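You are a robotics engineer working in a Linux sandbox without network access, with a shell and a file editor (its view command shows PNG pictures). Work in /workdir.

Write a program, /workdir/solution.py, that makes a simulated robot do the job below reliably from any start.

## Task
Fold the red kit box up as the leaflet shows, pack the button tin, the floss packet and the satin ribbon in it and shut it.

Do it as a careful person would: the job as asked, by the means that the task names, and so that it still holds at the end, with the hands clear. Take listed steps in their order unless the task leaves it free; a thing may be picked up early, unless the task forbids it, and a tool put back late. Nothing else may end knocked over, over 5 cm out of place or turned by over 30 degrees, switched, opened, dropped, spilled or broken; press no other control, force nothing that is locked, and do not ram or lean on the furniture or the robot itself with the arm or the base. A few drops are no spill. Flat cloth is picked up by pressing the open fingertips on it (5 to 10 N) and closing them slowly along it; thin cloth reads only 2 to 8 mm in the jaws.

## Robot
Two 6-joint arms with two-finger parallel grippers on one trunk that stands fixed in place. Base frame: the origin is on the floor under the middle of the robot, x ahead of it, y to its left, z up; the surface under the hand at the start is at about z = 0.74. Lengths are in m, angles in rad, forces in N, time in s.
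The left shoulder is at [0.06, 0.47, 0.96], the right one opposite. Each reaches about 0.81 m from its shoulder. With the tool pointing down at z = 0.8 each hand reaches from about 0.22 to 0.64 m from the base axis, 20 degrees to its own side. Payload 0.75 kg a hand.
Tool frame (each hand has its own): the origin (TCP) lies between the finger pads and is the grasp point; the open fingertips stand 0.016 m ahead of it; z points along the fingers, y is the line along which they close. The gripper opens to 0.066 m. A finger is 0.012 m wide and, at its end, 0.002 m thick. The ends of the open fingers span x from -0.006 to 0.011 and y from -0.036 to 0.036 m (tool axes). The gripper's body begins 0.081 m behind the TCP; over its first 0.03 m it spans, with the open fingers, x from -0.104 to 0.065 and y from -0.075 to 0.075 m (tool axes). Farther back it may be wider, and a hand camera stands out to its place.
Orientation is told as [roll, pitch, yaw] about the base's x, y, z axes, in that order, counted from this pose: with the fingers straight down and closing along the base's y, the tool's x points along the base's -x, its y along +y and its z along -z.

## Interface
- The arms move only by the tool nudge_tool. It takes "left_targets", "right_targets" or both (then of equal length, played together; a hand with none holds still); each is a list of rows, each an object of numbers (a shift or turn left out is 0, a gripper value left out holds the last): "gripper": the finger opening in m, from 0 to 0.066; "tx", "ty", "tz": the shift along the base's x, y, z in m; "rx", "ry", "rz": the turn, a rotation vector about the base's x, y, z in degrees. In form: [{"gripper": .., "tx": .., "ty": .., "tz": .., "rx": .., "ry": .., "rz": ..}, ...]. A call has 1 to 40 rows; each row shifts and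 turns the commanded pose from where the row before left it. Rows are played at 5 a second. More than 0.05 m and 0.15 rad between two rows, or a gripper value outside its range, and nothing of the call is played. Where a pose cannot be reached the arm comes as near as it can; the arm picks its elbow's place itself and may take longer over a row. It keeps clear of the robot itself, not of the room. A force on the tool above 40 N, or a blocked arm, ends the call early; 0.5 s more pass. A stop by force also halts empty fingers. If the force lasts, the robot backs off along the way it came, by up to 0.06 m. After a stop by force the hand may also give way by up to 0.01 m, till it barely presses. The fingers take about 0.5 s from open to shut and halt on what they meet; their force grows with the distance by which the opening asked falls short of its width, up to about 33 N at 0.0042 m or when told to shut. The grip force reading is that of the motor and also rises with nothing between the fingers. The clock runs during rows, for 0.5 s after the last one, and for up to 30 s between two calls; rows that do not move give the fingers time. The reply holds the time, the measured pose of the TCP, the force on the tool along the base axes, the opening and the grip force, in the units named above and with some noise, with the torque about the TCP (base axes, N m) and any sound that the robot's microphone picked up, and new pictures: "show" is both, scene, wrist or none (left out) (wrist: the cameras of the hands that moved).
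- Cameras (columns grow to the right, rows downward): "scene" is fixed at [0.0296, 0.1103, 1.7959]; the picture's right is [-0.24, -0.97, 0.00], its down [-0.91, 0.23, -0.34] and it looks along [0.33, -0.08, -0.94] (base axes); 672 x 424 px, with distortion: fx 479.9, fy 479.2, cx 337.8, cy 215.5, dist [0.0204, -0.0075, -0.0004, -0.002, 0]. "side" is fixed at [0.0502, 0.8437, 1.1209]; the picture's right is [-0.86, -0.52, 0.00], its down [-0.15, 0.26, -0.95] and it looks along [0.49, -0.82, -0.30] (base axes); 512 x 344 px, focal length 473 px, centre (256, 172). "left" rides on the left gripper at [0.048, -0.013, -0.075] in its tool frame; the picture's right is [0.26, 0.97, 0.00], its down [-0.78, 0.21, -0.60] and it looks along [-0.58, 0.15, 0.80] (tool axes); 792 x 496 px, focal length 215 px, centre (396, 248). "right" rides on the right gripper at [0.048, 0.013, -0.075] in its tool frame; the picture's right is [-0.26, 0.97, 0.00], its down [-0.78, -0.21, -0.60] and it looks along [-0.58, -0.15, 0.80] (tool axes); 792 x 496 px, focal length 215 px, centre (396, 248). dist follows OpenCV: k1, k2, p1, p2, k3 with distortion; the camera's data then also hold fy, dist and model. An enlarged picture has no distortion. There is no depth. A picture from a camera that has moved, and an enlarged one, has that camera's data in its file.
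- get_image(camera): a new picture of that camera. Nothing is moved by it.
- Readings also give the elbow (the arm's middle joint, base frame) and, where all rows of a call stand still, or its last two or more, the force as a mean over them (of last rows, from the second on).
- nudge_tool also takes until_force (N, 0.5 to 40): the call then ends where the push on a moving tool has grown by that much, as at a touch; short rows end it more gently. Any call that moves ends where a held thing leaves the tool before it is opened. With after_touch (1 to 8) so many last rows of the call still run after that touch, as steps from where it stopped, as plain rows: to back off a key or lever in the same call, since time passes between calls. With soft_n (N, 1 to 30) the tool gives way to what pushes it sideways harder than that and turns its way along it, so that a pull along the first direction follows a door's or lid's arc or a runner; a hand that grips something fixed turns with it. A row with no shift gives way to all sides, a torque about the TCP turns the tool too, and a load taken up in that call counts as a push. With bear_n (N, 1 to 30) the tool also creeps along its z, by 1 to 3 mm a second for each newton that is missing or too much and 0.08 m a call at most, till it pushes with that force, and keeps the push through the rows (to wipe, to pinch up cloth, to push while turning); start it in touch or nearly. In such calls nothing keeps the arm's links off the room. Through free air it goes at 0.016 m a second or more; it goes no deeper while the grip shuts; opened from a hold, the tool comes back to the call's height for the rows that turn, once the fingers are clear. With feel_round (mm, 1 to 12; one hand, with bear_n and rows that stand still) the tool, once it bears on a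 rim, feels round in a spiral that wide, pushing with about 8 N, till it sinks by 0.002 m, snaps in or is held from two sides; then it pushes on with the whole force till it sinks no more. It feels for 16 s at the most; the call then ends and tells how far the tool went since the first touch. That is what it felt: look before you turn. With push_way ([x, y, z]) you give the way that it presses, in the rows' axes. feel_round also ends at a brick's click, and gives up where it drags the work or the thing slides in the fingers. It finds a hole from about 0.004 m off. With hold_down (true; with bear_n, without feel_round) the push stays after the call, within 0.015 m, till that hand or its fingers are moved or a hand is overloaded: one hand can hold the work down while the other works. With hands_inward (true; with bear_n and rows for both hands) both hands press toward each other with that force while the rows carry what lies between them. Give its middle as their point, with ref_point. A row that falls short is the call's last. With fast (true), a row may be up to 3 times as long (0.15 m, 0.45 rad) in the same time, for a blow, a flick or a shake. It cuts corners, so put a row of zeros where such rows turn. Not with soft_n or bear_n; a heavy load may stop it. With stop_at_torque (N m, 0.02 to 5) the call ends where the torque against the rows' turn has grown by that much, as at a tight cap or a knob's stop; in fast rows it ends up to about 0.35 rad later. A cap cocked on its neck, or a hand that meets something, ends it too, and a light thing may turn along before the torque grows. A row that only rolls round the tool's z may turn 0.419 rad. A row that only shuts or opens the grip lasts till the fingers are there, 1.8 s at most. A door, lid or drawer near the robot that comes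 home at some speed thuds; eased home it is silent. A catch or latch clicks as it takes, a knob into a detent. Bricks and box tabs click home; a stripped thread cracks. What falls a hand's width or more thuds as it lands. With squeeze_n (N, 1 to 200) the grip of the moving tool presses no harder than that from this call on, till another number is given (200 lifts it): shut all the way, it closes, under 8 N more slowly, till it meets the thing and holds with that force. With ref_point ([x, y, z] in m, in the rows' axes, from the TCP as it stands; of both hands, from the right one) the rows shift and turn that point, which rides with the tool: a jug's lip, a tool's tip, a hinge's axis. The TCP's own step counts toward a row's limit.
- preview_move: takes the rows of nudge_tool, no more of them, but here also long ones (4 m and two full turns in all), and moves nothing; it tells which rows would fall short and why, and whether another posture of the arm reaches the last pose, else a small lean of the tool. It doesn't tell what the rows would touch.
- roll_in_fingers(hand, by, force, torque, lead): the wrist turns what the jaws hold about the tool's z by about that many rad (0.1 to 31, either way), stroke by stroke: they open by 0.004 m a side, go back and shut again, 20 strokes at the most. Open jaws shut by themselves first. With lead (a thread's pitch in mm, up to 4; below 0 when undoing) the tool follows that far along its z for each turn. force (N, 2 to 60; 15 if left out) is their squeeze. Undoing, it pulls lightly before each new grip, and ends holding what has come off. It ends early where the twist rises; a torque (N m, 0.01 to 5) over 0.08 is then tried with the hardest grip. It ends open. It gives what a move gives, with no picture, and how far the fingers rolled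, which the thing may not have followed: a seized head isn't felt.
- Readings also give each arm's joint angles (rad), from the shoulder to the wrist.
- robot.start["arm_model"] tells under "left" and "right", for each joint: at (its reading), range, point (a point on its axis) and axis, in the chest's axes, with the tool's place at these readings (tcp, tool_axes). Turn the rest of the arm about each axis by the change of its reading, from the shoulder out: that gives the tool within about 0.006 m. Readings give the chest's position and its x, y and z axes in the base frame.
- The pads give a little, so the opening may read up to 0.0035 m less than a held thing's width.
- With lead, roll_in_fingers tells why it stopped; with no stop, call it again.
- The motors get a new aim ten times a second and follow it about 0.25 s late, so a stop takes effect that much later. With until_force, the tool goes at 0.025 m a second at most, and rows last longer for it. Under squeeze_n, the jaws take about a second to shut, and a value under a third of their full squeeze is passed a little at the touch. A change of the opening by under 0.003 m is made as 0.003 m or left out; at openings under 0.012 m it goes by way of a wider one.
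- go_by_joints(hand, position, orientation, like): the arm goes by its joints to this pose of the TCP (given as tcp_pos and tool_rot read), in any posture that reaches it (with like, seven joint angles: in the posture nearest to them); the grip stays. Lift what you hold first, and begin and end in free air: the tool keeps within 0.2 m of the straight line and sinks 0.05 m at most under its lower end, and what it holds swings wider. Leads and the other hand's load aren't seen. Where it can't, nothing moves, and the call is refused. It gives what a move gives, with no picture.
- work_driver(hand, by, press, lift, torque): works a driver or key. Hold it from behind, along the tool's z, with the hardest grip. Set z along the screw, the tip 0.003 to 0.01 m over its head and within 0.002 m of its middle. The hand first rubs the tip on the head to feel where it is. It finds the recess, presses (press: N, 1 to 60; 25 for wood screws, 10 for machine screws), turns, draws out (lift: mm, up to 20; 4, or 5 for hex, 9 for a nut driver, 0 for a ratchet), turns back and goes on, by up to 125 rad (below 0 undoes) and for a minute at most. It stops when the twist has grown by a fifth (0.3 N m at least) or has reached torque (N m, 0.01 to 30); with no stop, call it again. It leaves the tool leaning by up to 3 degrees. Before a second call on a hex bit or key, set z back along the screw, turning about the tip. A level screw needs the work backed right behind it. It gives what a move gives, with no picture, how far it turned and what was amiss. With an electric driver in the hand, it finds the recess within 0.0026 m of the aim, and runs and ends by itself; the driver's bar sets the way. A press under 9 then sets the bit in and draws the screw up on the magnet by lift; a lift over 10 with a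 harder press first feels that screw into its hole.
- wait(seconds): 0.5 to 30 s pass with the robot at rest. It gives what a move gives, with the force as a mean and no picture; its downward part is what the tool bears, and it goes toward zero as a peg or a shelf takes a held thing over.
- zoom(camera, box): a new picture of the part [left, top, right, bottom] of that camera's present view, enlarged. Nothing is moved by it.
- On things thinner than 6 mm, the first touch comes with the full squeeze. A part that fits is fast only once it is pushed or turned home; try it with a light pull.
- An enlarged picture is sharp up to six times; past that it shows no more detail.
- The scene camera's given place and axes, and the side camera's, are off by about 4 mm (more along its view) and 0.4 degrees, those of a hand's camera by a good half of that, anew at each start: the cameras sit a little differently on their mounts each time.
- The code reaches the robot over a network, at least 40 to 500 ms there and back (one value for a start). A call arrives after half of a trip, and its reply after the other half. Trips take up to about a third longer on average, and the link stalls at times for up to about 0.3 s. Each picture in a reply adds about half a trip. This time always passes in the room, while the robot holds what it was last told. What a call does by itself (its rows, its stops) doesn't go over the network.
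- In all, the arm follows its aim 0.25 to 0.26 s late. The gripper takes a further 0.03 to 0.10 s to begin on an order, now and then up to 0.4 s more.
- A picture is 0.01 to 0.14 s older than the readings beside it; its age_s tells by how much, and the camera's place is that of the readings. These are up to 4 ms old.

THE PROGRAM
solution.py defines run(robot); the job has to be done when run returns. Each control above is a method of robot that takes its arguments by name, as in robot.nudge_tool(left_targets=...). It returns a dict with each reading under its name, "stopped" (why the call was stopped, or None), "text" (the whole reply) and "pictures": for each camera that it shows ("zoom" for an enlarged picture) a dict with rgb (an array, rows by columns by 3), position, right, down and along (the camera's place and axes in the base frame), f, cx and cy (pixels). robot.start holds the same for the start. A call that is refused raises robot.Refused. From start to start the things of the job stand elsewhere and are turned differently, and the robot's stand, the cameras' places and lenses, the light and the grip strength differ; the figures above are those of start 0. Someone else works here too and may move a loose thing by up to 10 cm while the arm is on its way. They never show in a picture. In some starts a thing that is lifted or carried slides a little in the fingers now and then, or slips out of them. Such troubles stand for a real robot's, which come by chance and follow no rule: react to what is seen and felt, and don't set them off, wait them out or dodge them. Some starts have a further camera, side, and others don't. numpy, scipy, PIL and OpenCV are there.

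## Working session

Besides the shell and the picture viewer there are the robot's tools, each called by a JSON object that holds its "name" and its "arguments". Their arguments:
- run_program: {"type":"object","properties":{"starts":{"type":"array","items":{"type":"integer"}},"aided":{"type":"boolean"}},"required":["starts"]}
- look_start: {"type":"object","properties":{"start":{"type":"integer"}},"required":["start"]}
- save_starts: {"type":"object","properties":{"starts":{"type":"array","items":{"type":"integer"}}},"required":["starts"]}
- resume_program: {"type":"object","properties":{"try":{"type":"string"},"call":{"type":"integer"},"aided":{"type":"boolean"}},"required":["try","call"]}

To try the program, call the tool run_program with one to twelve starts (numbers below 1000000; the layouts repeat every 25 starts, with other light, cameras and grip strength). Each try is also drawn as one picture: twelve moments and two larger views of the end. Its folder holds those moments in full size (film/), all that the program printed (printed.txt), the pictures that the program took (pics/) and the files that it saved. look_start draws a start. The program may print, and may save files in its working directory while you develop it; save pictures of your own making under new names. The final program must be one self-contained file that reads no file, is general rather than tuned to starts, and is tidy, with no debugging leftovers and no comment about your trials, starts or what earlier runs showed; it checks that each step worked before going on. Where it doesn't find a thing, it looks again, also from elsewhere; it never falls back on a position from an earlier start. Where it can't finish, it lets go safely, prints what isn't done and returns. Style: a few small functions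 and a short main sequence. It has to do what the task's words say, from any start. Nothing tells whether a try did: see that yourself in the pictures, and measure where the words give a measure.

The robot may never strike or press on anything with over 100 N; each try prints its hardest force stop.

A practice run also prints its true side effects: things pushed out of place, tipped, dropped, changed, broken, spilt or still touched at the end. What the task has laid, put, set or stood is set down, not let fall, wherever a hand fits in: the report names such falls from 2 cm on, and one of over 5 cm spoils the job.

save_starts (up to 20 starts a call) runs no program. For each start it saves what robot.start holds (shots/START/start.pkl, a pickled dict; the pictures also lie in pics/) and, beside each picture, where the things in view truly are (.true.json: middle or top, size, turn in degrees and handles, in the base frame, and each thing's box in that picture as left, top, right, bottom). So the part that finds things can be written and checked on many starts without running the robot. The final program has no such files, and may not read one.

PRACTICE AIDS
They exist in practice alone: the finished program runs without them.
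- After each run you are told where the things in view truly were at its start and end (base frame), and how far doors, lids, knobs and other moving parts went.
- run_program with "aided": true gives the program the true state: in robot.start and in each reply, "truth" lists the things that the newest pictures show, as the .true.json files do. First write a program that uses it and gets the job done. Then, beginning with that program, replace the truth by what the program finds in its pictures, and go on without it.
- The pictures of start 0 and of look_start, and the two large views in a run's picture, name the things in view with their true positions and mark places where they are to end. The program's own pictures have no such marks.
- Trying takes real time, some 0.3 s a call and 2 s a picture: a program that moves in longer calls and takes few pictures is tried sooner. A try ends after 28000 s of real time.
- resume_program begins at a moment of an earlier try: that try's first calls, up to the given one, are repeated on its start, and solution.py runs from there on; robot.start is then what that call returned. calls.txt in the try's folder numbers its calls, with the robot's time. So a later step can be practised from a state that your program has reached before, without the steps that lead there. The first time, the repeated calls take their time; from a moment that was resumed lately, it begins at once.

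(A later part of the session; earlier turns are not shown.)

View /tmp/a.png

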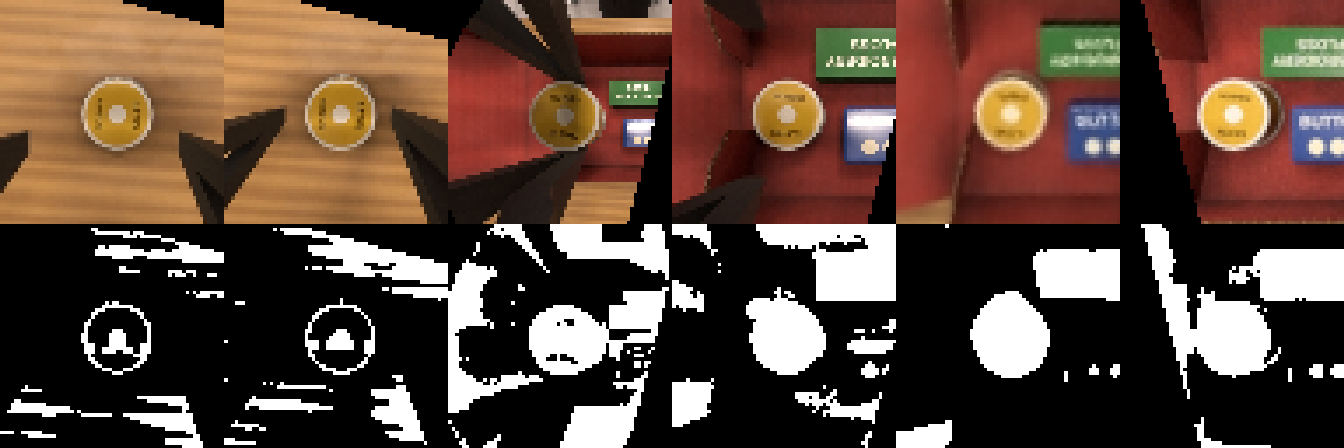

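```bash
cd /workdir && wc -l src/*.py && cat src/a_geom.py src/b_arm.py src/c_box.py
```

```text
   60 src/a_geom.py
  195 src/b_arm.py
   97 src/c_box.py
  285 src/d_vision.py
  157 src/e_job.py
  378 src/f_fold.py
  194 src/g_pack.py
   63 src/h_shut.py
   84 src/y_main.py
 1513 total
"""Fold the red kit box, pack the tin, the floss and the ribbon, and shut it.

Lengths are in mm and angles in degrees, except joint angles (rad).
"""
from contextlib import suppress
from functools import partial
from itertools import product

import cv2
import numpy as np
from scipy.optimize import least_squares
from scipy.spatial.transform import Rotation

TABLE = 740.0
X, Y, Z = np.eye(3)
inv, norm = np.linalg.inv, np.linalg.norm


class Trouble(Exception):
    """A step did not work."""


# ---------------------------------------------------------------- geometry

def unit(v):
    return np.asarray(v, float) / norm(v)


def pose(p=(0, 0, 0), R=np.eye(3)):
    T = np.eye(4)
    T[:3, :3], T[:3, 3] = R, p
    return T


def carry(T, points):
    return np.asarray(points) @ T[:3, :3].T + T[:3, 3]


def twist(x):
    """Pose from a shift and a rotation vector in degrees."""
    return pose(x[:3], cv2.Rodrigues(np.radians(np.asarray(x[3:6], float)))[0])


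def turn(axis, angle, about=(0, 0, 0)):
    T = twist([0, 0, 0, *(angle * unit(axis))])
    return pose(about - T[:3, :3] @ about, T[:3, :3])


def rotation_between(A, B):
    return np.degrees(Rotation.from_matrix(B[:3, :3] @ A[:3, :3].T).as_rotvec())


def blend(A, B, share):
    R = twist([0, 0, 0, *(share * rotation_between(A, B))])[:3, :3] @ A[:3, :3]
    return pose(A[:3, 3] + share * (B[:3, 3] - A[:3, 3]), R)


def raised(T, by):
    return pose(by * Z) @ T


# -------------------------------------------------------------------- arms

UPPER_ARM, ELBOW_BEND, FOREARM, HAND = np.hypot(300, 60), np.arctan2(60, 300), 300.0, 200.0
JOINT_LOW = np.array([-3.0, -1.7, 0.3, -2.8, 0.25, -2.95])
JOINT_HIGH = np.array([3.0, 1.19, 3.0, 2.8, 2.1, 2.95])
JOINT_LAG = np.array([6, 11, 7.5, 3, 2.5, 5]) * 1e-3
JOINT_STIFFNESS = np.array([85, 240, 240, 60, 125, 40]) * 1e3
OPEN, SHUT = 66.0, 0.0
ROW_TIME, STILL = 0.2, {"tx": 0.0}


def about_y(a):
    return np.array([[np.cos(a), 0, np.sin(a)], [0, 1, 0], [-np.sin(a), 0, np.cos(a)]])


def about_z(a):
    return np.array([[np.cos(a), -np.sin(a), 0], [np.sin(a), np.cos(a), 0], [0, 0, 1]])


def tool_axes(back, bulge):
    """Tool axes with the wrist toward `back` and the gripper's bulky side toward `bulge`."""
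    z = -unit(back)
    y = unit(np.cross(bulge, z))
    return np.array([np.cross(y, z), y, z]).T


def fingertip(R, opening, finger=None, toward=(), depth=0):
    """Offset from the TCP to the fingertips' middle, or to the tip of the finger on the side `finger`.

    For each direction in `toward`, it is moved out to the surface of the fingers' last `depth` mm.
    """
    sides = (1, -1) if finger is None else (np.sign(R[:, 1] @ finger),)
    corners = np.array([R @ [x, side * (opening / 2 + y), 16 - d] for d in (0, depth) for side in sides
                        for x in (-3.5 - 0.4 * d, 7.5 + 0.25 * d) for y in (-0.35 + 0.1 * d, 1.15 + 0.45 * d)])
    middle = corners[:len(corners) // 2].mean(axis=0)
    return middle + sum((way * max((corners - middle) @ way) for way in toward), np.zeros(3))


class Arm:
    """One arm: its kinematics, its calibration and the moves that it makes."""

    def __init__(self, robot, name):
        self.robot, self.name = robot, name
        self.side = 1 if name == "left" else -1
        self.shoulder = np.array([60.0, 470.0 * self.side, 960.0])
        self.zero, self.mount = np.zeros(6), np.eye(4)
        self.drag, self.load = np.array([0, 1.0, 0, 0, 0, 0]), np.zeros(3)
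        self.taken_at = None
        self.take_readings(robot.start)
        self.planned = self.joints
        self.aim = self.forward(self.command(self.planned))

    def take_readings(self, reply):
        a, s = reply[self.name + "_joint angles"], self.side
        self.joints = np.array([-s * a[0], a[1], a[3], -s * a[4], a[5], -s * a[6]])
        self.opening = 1000 * reply[self.name + "_gripper_width"]

    def forward(self, q):
        forearm = about_z(q[0]) @ about_y(q[1] + q[2])
        R = forearm @ about_z(q[3]) @ about_y(q[4]) @ about_z(q[5])
        elbow = self.shoulder + about_z(q[0]) @ about_y(q[1] + ELBOW_BEND)[:, 2] * UPPER_ARM
        return pose(elbow + forearm[:, 2] * FOREARM + R[:, 2] * HAND, R)

    def inverse(self, T):
        """The joint readings that put the tool at T, or None if it is out of reach."""
        w = T[:3, 3] - T[:3, 2] * HAND - self.shoulder
        d = norm(w)
        if not 100 < d < UPPER_ARM + FOREARM:
            return None
        lift = np.arccos((UPPER_ARM ** 2 + d ** 2 - FOREARM ** 2) / (2 * UPPER_ARM * d))
        elbow = np.arccos((UPPER_ARM ** 2 + FOREARM ** 2 - d ** 2) / (2 * UPPER_ARM * FOREARM))
        q = [np.arctan2(w[1], w[0]), np.arccos(w[2] / d) - lift - ELBOW_BEND, np.pi - elbow + ELBOW_BEND]
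        M = (about_z(q[0]) @ about_y(q[1] + q[2])).T @ T[:3, :3]
        q += [np.arctan2(M[1, 2], M[0, 2]), np.arccos(np.clip(M[2, 2], -1, 1)), np.arctan2(M[2, 1], -M[2, 0])]
        q = np.array(q) - self.zero
        return q if np.all((JOINT_LOW < q) & (q < JOINT_HIGH)) else None

    def reaches(self, *poses):
        return all(self.inverse(T) is not None for T in poses)

    def solve(self, T):
        q = self.inverse(T)
        if q is None:
            raise Trouble(f"the {self.name} hand can't reach {T[:3, 3].round()}")
        return q

    @property
    def goal(self):
        return self.forward(self.planned + self.zero)

    @property
    def tool(self):
        return self.forward(self.joints + self.zero)

    def command(self, q):
        """The joint command that, with sag, friction and the load, brings the joints to q."""
        T = self.forward(q)
        out = T[:2, 2] @ [np.cos(q[0]), np.sin(q[0])]
        upper, fore = np.sin(q[1] + ELBOW_BEND), np.sin(q[1] + q[2])
        sag = [0, 5.2 * upper + 24.5 * fore + 6.1 * out, 2.9 * fore + 1.3 * out, 0, 4.8 * out, 0]
        levers = np.array([carry(self.forward(q + dq) - T, 16 * Z) for dq in 1e-4 * np.eye(6)]) / 1e-4
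        return q - 1e-3 * np.array(sag) + JOINT_LAG * self.drag + levers @ self.load / JOINT_STIFFNESS

    def line(self, start, *poses):
        """Joint path along straight lines from `start` through the poses."""
        path = []
        for A, B in zip((start, *poses), poses):
            steps = 1 + int(max(norm(B[:3, 3] - A[:3, 3]) / 6, norm(rotation_between(A, B)) / 3))
            path += [self.solve(blend(A, B, (k + 1) / steps)) for k in range(steps)]
        return path

    def rows(self, path, speeds, seconds=0.0):
        """Rows that follow a joint path with a gentle start and end."""
        path = np.array([self.planned, *path])
        tools = [self.forward(q) for q in path]
        shift = norm(np.diff([T[:3, 3] for T in tools], axis=0), axis=1) / speeds
        swing = np.array([norm(rotation_between(A, B)) for A, B in zip(tools, tools[1:])]) / 30
        spin = abs(np.diff(path, axis=0)).max(axis=1) / 0.7
        clock = np.r_[0, np.cumsum(np.max([shift, swing, spin], axis=0) + 1e-9)]
        count = int(np.ceil(max(clock[-1], seconds) / ROW_TIME)) + 2
        k = np.arange(count)
        pace = np.cumsum(np.minimum(1, np.minimum((k + 1) / 2, (count - k) / 4)))
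        times = pace / pace[-1] * clock[-1]
        return sum((self.step(np.array([np.interp(t, clock, joint) for joint in path.T])) for t in times), [])

    def step(self, q):
        """The rows that aim the joints at q."""
        self.drag = np.clip(self.drag + (q - self.planned) / 0.005, -1, 1)
        T = self.forward(self.command(q))
        step = np.r_[(T[:3, 3] - self.aim[:3, 3]) / 1000, rotation_between(self.aim, T)]
        parts = 1 + int(max(norm(step[:3]) / 0.049, norm(step[3:]) / 8.5))
        self.planned, self.aim = q, T
        return [dict(zip(("tx", "ty", "tz", "rx", "ry", "rz"), (step / parts).tolist()))] * parts

    def bear(self, load):
        """The rows that make the fingertips push with this force from now on."""
        rows = []
        for self.load in np.linspace(self.load, load, 4)[1:]:
            rows += self.step(self.planned)
        return rows

    def move(self, *poses, speed=50, seconds=0.0):
        """The rows for straight lines through the poses."""
        return self.rows(self.line(self.goal, *poses), speed, seconds)

    def send(self, rows, **options):
        play({self: rows}, **options)

    def go(self, *poses, speed=50):
        self.send(self.move(*poses, speed=speed))

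    def above(self, T, height):
        """T raised to a height over the table, and drawn toward the shoulder if the reach asks for it."""
        rise, home = max(0, TABLE + height - T[2, 3]), unit((self.shoulder - T[:3, 3]) * [1, 1, 0])
        options = [pose(rise * (Z + share * home)) @ T for share in (0, 0.15, 0.3, 0.6, 1)]
        return next(filter(self.reaches, options), options[0])

    def fly(self, T, opening=None, height=90):
        """Up, over through free air, and down to T."""
        above = self.above(T, height)
        up = self.line(self.goal, self.above(self.goal, height))
        over = list(np.linspace(up[-1], self.solve(above), 30)[1:])
        down = self.line(above, T)
        rows = self.rows(up + over + down, np.repeat([120, 200, 120], [len(up), len(over), len(down)]))
        if opening is not None:
            clear = min(len(rows) - 1, 2 + len(up) // 4)
            rows[clear] = dict(rows[clear], gripper=opening / 1000)
        self.send(rows)
        self.take_up_slack(0.3)

    def take_up_slack(self, share):
        """In free air: put this share of the joints' error down to a drift of the command."""
        self.aim = self.forward(self.command(self.planned) + share * (self.joints - self.planned))

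    def grip(self, opening, squeeze=200):
        """Set the fingers, and return the opening that they came to."""
        self.send([{"gripper": opening / 1000}, STILL], squeeze_n=squeeze)
        return self.opening


def play(plans, **options):
    """Play each arm's rows, all at the same time."""
    count = max(map(len, plans.values()))
    for k in range(0, count, 40):
        targets = {arm.name + "_targets": (rows + [STILL] * count)[k:min(count, k + 40)] for arm, rows in plans.items()}
        reply = next(iter(plans)).robot.nudge_tool(**targets, **options)
        stop = reply["stopped"] or next((text for key, text in reply.items() if "out of reach" in key), None)
        for arm in plans:
            arm.take_readings(reply)
            if stop:
                arm.planned, arm.drag, arm.load = arm.joints, np.zeros(6), np.zeros(3)
                arm.aim = arm.forward(arm.joints)
        if stop:
            raise Trouble(stop)

# ----------------------------------------------------------------- the box
# Box axes: x toward the far side, y toward the front wall, z up, origin in the
# middle of the base. With the lid on the left, that frame is a mirror image.

CARD = 1.6
ENDS = {"far": 1, "near": -1}


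def mirrored(outline):
    return [(-x, y) for x, y in reversed(outline)]


def both_halves(outline):
    return outline + mirrored(outline)


def box_panels():
    """name: (parent, direction away from the crease, place of the crease, flat outline)"""
    panels = {
        "base": (None, Y, 0, both_halves([(81, -84.6), (81, 84.6)])),
        "front": ("base", Y, 84.6, both_halves([(81.7, 84.6), (81.7, 136.6)])),
        "rim": ("front", Y, 136.6, both_halves([(78.5, 136.6), (78.5, 141.5)])),
        "inner": ("rim", Y, 141.5, both_halves([(78.5, 141.5), (75.4, 191.5), (62.4, 191.5),
                                                (59.8, 193.6), (29, 193.6), (26.5, 191.5)])),
        "back": ("base", -Y, 84.6, both_halves([(80.8, -136.4), (80.8, -84.6)])),
        "lid": ("back", -Y, 136.4, both_halves([(77.6, -298.5), (77.6, -136.4)])),
        "flap": ("lid", -Y, 298.5, both_halves([(61.3, -343.3), (73.5, -298.5)])),
    }
    side = [(81, -82.2), (133, -82.2), (133, 82.2), (81, 82.2)]
    front_ear = [(131.3, 82.2), (131.3, 122.5), (121, 141.8), (83.4, 141.8), (83.4, 82.2)]
    back_ear = [(83.5, -82.2), (83.5, -138.9), (121.4, -138.9), (131.3, -119.5), (131.3, -82.2)]
    wing = [(77.6, -294.3), (122.3, -276.3), (122.3, -190.7), (113.3, -173.2), (104, -158.9),
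            (95, -149.2), (85.5, -143), (77.6, -141.5)]
    for end, out, shape in (("far", X, list), ("near", -X, mirrored)):
        panels[end + " side"] = ("base", out, 81, shape(side))
        panels[end + " front ear"] = (end + " side", Y, 82.2, shape(front_ear))
        panels[end + " back ear"] = (end + " side", -Y, 82.2, shape(back_ear))
        panels[end + " wing"] = ("lid", out, 77.6, shape(wing))
    return panels


PANELS = box_panels()
SLOT = [(26.3, 78), (26.3, 82), (63.3, 82), (63.3, 78)]
SLOTS = [SLOT, mirrored(SLOT)]


class Box:
    """Where the box lies, and how far each crease is folded; the inner wall's angle includes the rim's."""

    def __init__(self, frame, angles=None):
        self.frame = frame
        self.angles = dict(angles or dict.fromkeys(PANELS, 0.0))

    @property
    def yaw(self):
        return np.degrees(np.arctan2(self.frame[1, 0], self.frame[0, 0]))

    def folded(self, angles):
        return Box(self.frame, {**self.angles, **angles})

    def panel(self, name):
        """The transform from the flat blank to where this panel is now."""
        parent, out, crease, _ = PANELS[name]
        if parent is None:
            return self.frame
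        angle = self.angles[name] - (self.angles["rim"] if name == "inner" else 0)
        return self.panel(parent) @ turn(np.cross(out, Z), angle, out * crease)

    def spot(self, name, along, out, above=0.0):
        """A place on a panel: along its crease, out from it, and above its inner face's plane."""
        _, direction, crease, _ = PANELS[name]
        sideways = abs(np.cross(direction, Z))
        return carry(self.panel(name), sideways * along + direction * (crease + out) + Z * above)

    def way(self, direction, name="base"):
        return self.panel(name)[:3, :3] @ direction

    def slope(self, name):
        """How steeply a panel rises from its crease."""
        return np.degrees(np.arcsin(self.way(PANELS[name][1], name)[2]))

    @property
    def top(self):
        """The height of the highest corner over the table."""
        return max(carry(self.panel(name), np.pad(panel[3], ((0, 0), (0, 1))))[:, 2].max()
                   for name, panel in PANELS.items()) - TABLE

    def axes(self, lean, bulge):
        """Tool axes with the wrist leaning by so many degrees toward the box's x and y."""
        return tool_axes(self.way([*np.tan(np.radians(lean)), 1]), self.way(bulge))


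def lying_at(x, y, yaw, hand_side):
    """Frame of a box whose front wall faces the left (+1) or the right (-1) arm."""
    return pose((x, y, TABLE + CARD / 2), about_z(np.radians(yaw)) @ np.diag([1, hand_side, 1]))
```

```bash
cd /workdir && cat src/d_vision.py
```

```text
# ------------------------------------------------------------------ vision

class View:
    """A picture with its camera."""

    def __init__(self, picture):
        self.rgb = picture["rgb"]
        U, _, V = np.linalg.svd(np.array([picture["right"], picture["down"], picture["along"]]).T)
        self.camera = pose(1000 * np.array(picture["position"]), U @ V)
        self.focal = np.array([picture["f"], picture.get("fy", picture["f"])])
        self.centre = np.array([picture["cx"], picture["cy"]]) - 0.5
        self.dist = picture.get("dist", [0] * 5)
        self.log = np.log(cv2.GaussianBlur(self.rgb.astype("f"), (0, 0), 0.7) + 6)
        self.redness = self.log @ np.float32([1, -1.5, 0.5])
        dark = (self.log[..., 0] < np.log(120)) & (self.log[..., 0] - self.log[..., 2] < 0.55)
        self.votes = np.where(dark, 0, np.where(self.redness > 0.45, 1, -1)).astype("f")

    def project(self, points, camera=None):
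        p = carry(inv(self.camera if camera is None else camera), points)
        x, y = np.moveaxis(p[..., :2] / np.maximum(p[..., 2:], 1), -1, 0)
        k1, k2, p1, p2, k3 = self.dist
        r = np.minimum(x * x + y * y, 2)
        s = 1 + r * (k1 + r * (k2 + r * k3))
        bent = [x * s + 2 * p1 * x * y + p2 * (r + 2 * x * x), y * s + p1 * (r + 2 * y * y) + 2 * p2 * x * y]
        return np.stack(bent, -1) * self.focal + self.centre

    def through(self, pixels):
        """Points on the lines of sight of these pixels."""
        rays = np.insert((pixels - self.centre) / self.focal, 2, 1, axis=-1)
        return carry(self.camera, 100 * rays)

    def shows(self, pixels):
        return np.all((pixels > 1) & (pixels < np.array(self.rgb.shape[1::-1]) - 2), axis=-1)


def sample(image, pixels):
    return cv2.remap(image, pixels.astype("f"), None, cv2.INTER_LINEAR, borderMode=cv2.BORDER_REPLICATE)


def outline_samples(spacing=3.0):
    """Points along all panels' edges: the panel's number, the point, the outward normal."""
    found = []
    for number, (name, (_, _, _, outline)) in enumerate(PANELS.items()):
        for corners, sign in [(outline, 1)] + [(slot[::-1], -1) for slot in SLOTS if name == "base"]:
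            corners = np.c_[corners, np.zeros(len(corners))]
            for a, b in zip(corners, np.roll(corners, -1, 0)):
                count = int(norm(b - a) / spacing)
                normal = sign * np.cross(unit(b - a), Z)
                found += [(number, a + (b - a) * (k + 0.5) / count, normal) for k in range(count)]
    return [np.array(column) for column in zip(*found)]


def blank_map():
    """The flat blank at two pixels a millimetre: each panel's number, and -1 beside it."""
    chart = np.full((1600, 1600), -1, np.int16)
    shapes = [(panel[3], number) for number, panel in enumerate(PANELS.values())] + [(s, -1) for s in SLOTS]
    for corners, number in shapes:
        cv2.fillPoly(chart, [np.int32(np.round(2 * np.array(corners) + 800))], number)
    return chart


EDGE_PANEL, EDGE_POINT, EDGE_NORMAL = outline_samples()
BLANK = blank_map()


def first_hit(frames, eye, points):
    """The panel that each ray from the eye through a point meets first (-1: none), and how far off."""
    panel, depth = np.full(len(points), -1), np.full(len(points), np.inf)
    for number, frame in enumerate(inv(frames)):
        start, ray = carry(frame, eye), (points - eye) @ frame[:3, :3].T
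        t = -start[2] / (ray[:, 2] + 1e-9)
        column, row = np.clip(2 * (start + t[:, None] * ray)[:, :2] + 800.5, 0, 1599).astype(int).T
        hit = (BLANK[row, column] == number) & (t > 0) & (t < depth)
        panel[hit], depth[hit] = number, t[hit]
    return panel, depth


def panel_frames(box):
    return np.array([box.panel(name) for name in PANELS])


def placed(frames, points, which=slice(None)):
    T = frames[EDGE_PANEL[which]]
    return np.einsum("nij,nj->ni", T[:, :3, :3], points) + T[:, :3, 3]


def visible_edges(view, camera, box):
    """The edge samples that should show: indices, flat points, pixels, normals, card behind them."""
    frames, eye = panel_frames(box), camera[:3, 3]
    middle, faces = placed(frames, EDGE_POINT), frames[EDGE_PANEL, :3, 2]
    facing = np.sum(faces * (eye - middle), axis=1) / norm(eye - middle, axis=1)
    flat = EDGE_POINT + np.sign(facing)[:, None] * Z * CARD / 2
    pixels = view.project(placed(frames, flat), camera)
    along = view.project(placed(frames, flat + np.cross(Z, EDGE_NORMAL)), camera) - pixels
    outward = view.project(placed(frames, flat + EDGE_NORMAL), camera) - pixels
    normals = along[:, ::-1] * [1, -1] / (norm(along, axis=1)[:, None] + 1e-9)
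    normals *= np.sign(np.sum(normals * outward, axis=1))[:, None]
    hidden = first_hit(frames, eye, placed(frames, EDGE_POINT - EDGE_NORMAL))[1] < 0.99
    behind = first_hit(frames, eye, placed(frames, EDGE_POINT + 3 * EDGE_NORMAL))[0]
    alike = (behind >= 0) & (abs(np.sum(faces * frames[behind, :3, 2], axis=1)) > 0.9)
    ahead = carry(inv(camera), middle)[:, 2] > 20
    which = np.flatnonzero(ahead & view.shows(pixels) & ~hidden & ~alike)
    return which, flat[which], pixels[which], normals[which], behind[which] >= 0


def edge_offsets(view, pixels, normals, on_card, reach):
    """How far along each normal the picture has the card's edge; NaN where it has none."""
    steps = np.arange(-reach - 2, reach + 2.1, 0.5)
    line = pixels[:, None] + steps[None, :, None] * normals[:, None]
    red, light = sample(view.redness, line), sample(view.log[..., 0], line)
    votes = sample(view.votes, line) * view.shows(line)
    inner, outer = votes[:, :-8], votes[:, 8:]
    reddening, dimming = red[:, 3:-5] - red[:, 5:-3], light[:, 3:-5] - light[:, 5:-3]
    border = (inner > 0.5) & (outer < -0.5) & (red[:, :-8] - red[:, 8:] > 0.3)
    fold = (np.maximum(inner, outer) > 0.5) & (np.minimum(abs(inner), abs(outer)) > 0.3)
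    slope = np.where(on_card[:, None], fold * (np.hypot(reddening, dimming) - 0.03), border * reddening)
    steps, index = steps[4:-4], np.arange(len(pixels))
    best = np.argmax(slope * np.exp(-0.5 * (steps / reach) ** 2), axis=1)
    around = np.arange(-2, 3)
    weight = np.maximum(slope[index[:, None], np.clip(best[:, None] + around, 0, len(steps) - 1)], 0) ** 2
    offsets = steps[best] + 0.5 * weight @ around / (weight.sum(axis=1) + 1e-9)
    return np.where(slope[index, best] > 0.03, offsets, np.nan)


def fit_edges(view, model, sigma, reaches=(40, 28, 18, 12, 8, 5, 3, 3)):
    """Fit model(x) -> (camera, box) to the picture. Returns x and its covariance."""
    sigma = np.array(sigma, float)
    x, covariance = 0 * sigma, np.diag(sigma ** 2)
    for reach in reaches:
        which, flat, pixels, normals, on_card = visible_edges(view, *model(x))
        if len(which) < 10:
            break
        offsets = edge_offsets(view, pixels, normals, on_card, reach)
        ok = ~np.isnan(offsets)
        slopes = []
        for nudge in 0.01 * np.eye(len(x)):
            camera, box = model(x + nudge)
            moved = view.project(placed(panel_frames(box), flat[ok], which[ok]), camera) - pixels[ok]
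            slopes.append(np.sum(moved * normals[ok], axis=1) / 0.01)
        J, step, scale = np.array(slopes).T, 0 * x, max(0.8, reach / 5)
        for _ in range(8):
            error = offsets[ok] - J @ step
            weight = np.where(on_card[ok], 0.1, 0.25) / (scale ** 2 + error ** 2)
            covariance = inv(J.T @ (weight[:, None] * J) + np.diag(sigma ** -2))
            step = covariance @ (J.T @ (weight * offsets[ok]) - x / sigma ** 2)
        x = x + step
    return x, covariance


PIVOT = pose(90 * Z)


def fit_camera(view, box):
    """Move the view's camera to where the box's outline shows it. Returns the covariance about the pivot."""
    pivot = view.camera @ PIVOT

    def model(x):
        return pivot @ twist(x) @ inv(PIVOT), box

    x, covariance = fit_edges(view, model, [15, 15, 15, 4, 4, 4])
    view.camera = model(x)[0]
    return covariance


def shifted(box, x):
    """The box moved on the table by x, y and a turn."""
    return Box(pose([x[0], x[1], 0]) @ turn(Z, x[2], box.frame[:3, 3]) @ box.frame, box.angles)


def agreement(view, box):
    """The share of the box's outline, where no hand hides it, that the picture confirms."""
    _, _, pixels, normals, on_card = visible_edges(view, view.camera, box)
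    if not len(pixels):
        return 0
    beside = sample(view.votes, np.array([pixels - 4 * normals, pixels + 4 * normals]))
    plain = ~on_card & np.all(abs(beside) > 0.5, axis=0)
    return np.sum(plain & ~np.isnan(edge_offsets(view, pixels, normals, on_card, 3))) / max(20, plain.sum())


def likeness(view, box):
    """How well the picture shows the box in this shape: by its red area and by its edges."""
    _, _, pixels, normals, on_card = visible_edges(view, view.camera, box)
    if not len(pixels):
        return 0
    grid = np.mgrid[:view.rgb.shape[1]:6, :view.rgb.shape[0]:6].reshape(2, -1).T
    columns, rows = grid[first_hit(panel_frames(box), view.camera[:3, 3], view.through(grid))[0] >= 0].T
    found = ~np.isnan(edge_offsets(view, pixels, normals, on_card, 2))
    return 3 * view.votes[rows, columns].sum() + np.sum(found - 0.5 * abs(sample(view.votes, pixels[None])[0]))


def scan(view, box, creases):
    """Try these creases at all angles, and keep the shape that fits the picture best."""
    spans = [range(0, 184 if name == "inner" else 116, 4 * len(creases)) for name in creases]
    shapes = [box.folded(dict(zip(creases, angles))) for angles in product(*spans)]
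    return max(shapes, key=lambda shape: likeness(view, shape))


def refine(view, box, doubt, creases):
    """Fit the box's place, so far good to `doubt` mm, these creases, and those that still stand loose."""
    loose = [name for name in PANELS if ("side" in name or "ear" in name) and box.angles["inner"] < 170
             and max(box.angles[name], box.angles[PANELS[name][0]]) > 45]
    names = sorted({*creases, *loose})

    def model(x):
        return view.camera, shifted(box, x).folded({name: box.angles[name] + a for name, a in zip(names, x[3:])})

    sigma = [doubt, doubt, doubt / 3] + [8 if name in creases else 3 for name in names]
    reaches = [reach for reach in (30, 20, 12, 8, 5, 3, 3) if reach <= max(8, 3 * doubt)]
    return model(fit_edges(view, model, sigma, reaches)[0])[1]


# The table as seen from above: rows run along x and columns along y.
MAP_STEP = 2.5
MAP_X, MAP_Y = np.arange(0, 900, MAP_STEP), np.arange(-750, 750, MAP_STEP)
MAP = np.stack(np.meshgrid(MAP_X, MAP_Y, indexing="ij"), -1)


def level(places, height):
    return np.insert(places, 2, TABLE + height, axis=-1)


def from_above(view, image, height=0.0):
    """A picture laid on a level plane; zero where it shows nothing, or only at a grazing angle."""
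    points = level(MAP, height)
    pixels, rays = view.project(points), points - view.camera[:3, 3]
    laid = sample(image, pixels)
    laid[~view.shows(pixels) | (rays @ view.camera[:3, 2] < 20) | (norm(rays, axis=-1) > -2.2 * rays[..., 2])] = 0
    return laid


def find_box(view, shapes):
    """Where on the table one of these shapes lies, or None."""
    votes = cv2.copyMakeBorder(from_above(view, view.votes), 160, 160, 160, 160, cv2.BORDER_CONSTANT)
    trials = []
    for box in shapes:
        places = MAP[:320, :320] - MAP[160, 160] + box.frame[:2, 3]
        hit = first_hit(panel_frames(box), view.camera[:3, 3], level(places, 0).reshape(-1, 3))[0]
        outline = (hit >= 0).reshape(320, 320).astype("f")
        for yaw in np.arange(-70, 71, 2.0):
            template = cv2.warpAffine(outline, cv2.getRotationMatrix2D((160, 160), yaw, 1), (320, 320))
            _, score, _, (column, row) = cv2.minMaxLoc(cv2.matchTemplate(votes, template, cv2.TM_CCORR))
            shift = np.array([row * MAP_STEP, MAP_Y[0] + column * MAP_STEP]) - box.frame[:2, 3]
            trials.append((score / outline.sum(), shifted(box, [*shift, yaw])))
    score, box = max(trials, key=lambda trial: trial[0])
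    return box if score > 0.4 else None


ITEMS = {"button tin": (70, 42), "floss packet": (85, 36), "satin ribbon": (50, 50)}
ITEM_HEIGHT = 18


def bare_table(view):
    """Where the view shows the table's wood."""
    red, green, blue = np.moveaxis(from_above(view, view.log), -1, 0)
    return (red - blue > 0.5) & (red > green) & (from_above(view, view.votes) < 0)


def item_mask(view, name, height):
    """Where the view has the colour of this item."""
    colours = from_above(view, view.log, height)
    red, green, blue = np.moveaxis(colours, -1, 0)
    if name == "satin ribbon":
        around = cv2.medianBlur(np.uint8(40 * colours), 37) / 40
        mask = (green - around[..., 1] > 0.14) & (around[..., 0] - around[..., 2] > 0.3) & (red > blue)
    elif name == "button tin":
        mask = (blue - red > 0.25) & (blue - green > 0.18)
    else:
        mask = (green - red > 0.25) & (green - blue > 0.25)
    return np.uint8(mask & (abs(MAP[..., 1]) < 660) & (MAP[..., 0] > 170))


def find_item(view, name, height=ITEM_HEIGHT):
    """An item's x, y and turn, from the patch of its colour that comes nearest to its outline; or None."""
    mask, best, tolerance = item_mask(view, name, height), None, 0.3
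    fill = np.pi / 4 if name == "satin ribbon" else 0.95
    for shape in (mask, cv2.morphologyEx(mask, cv2.MORPH_CLOSE, np.ones((3, 3)))):
        for contour in cv2.findContours(shape, cv2.RETR_EXTERNAL, cv2.CHAIN_APPROX_NONE)[0]:
            points = MAP[contour[:, 0, 1], contour[:, 0, 0]].astype("f")
            middle, sides, yaw = cv2.minAreaRect(points)
            size = np.sort(sides)[::-1] + 0.7 * MAP_STEP
            misfit = abs(size / ITEMS[name] - 1).sum() + abs(cv2.contourArea(points) / (np.prod(sides) + 1) - fill)
            if misfit < tolerance:
                tolerance, best = misfit, np.array([*middle, yaw + 90 * (sides[0] < sides[1])])
    return best
```

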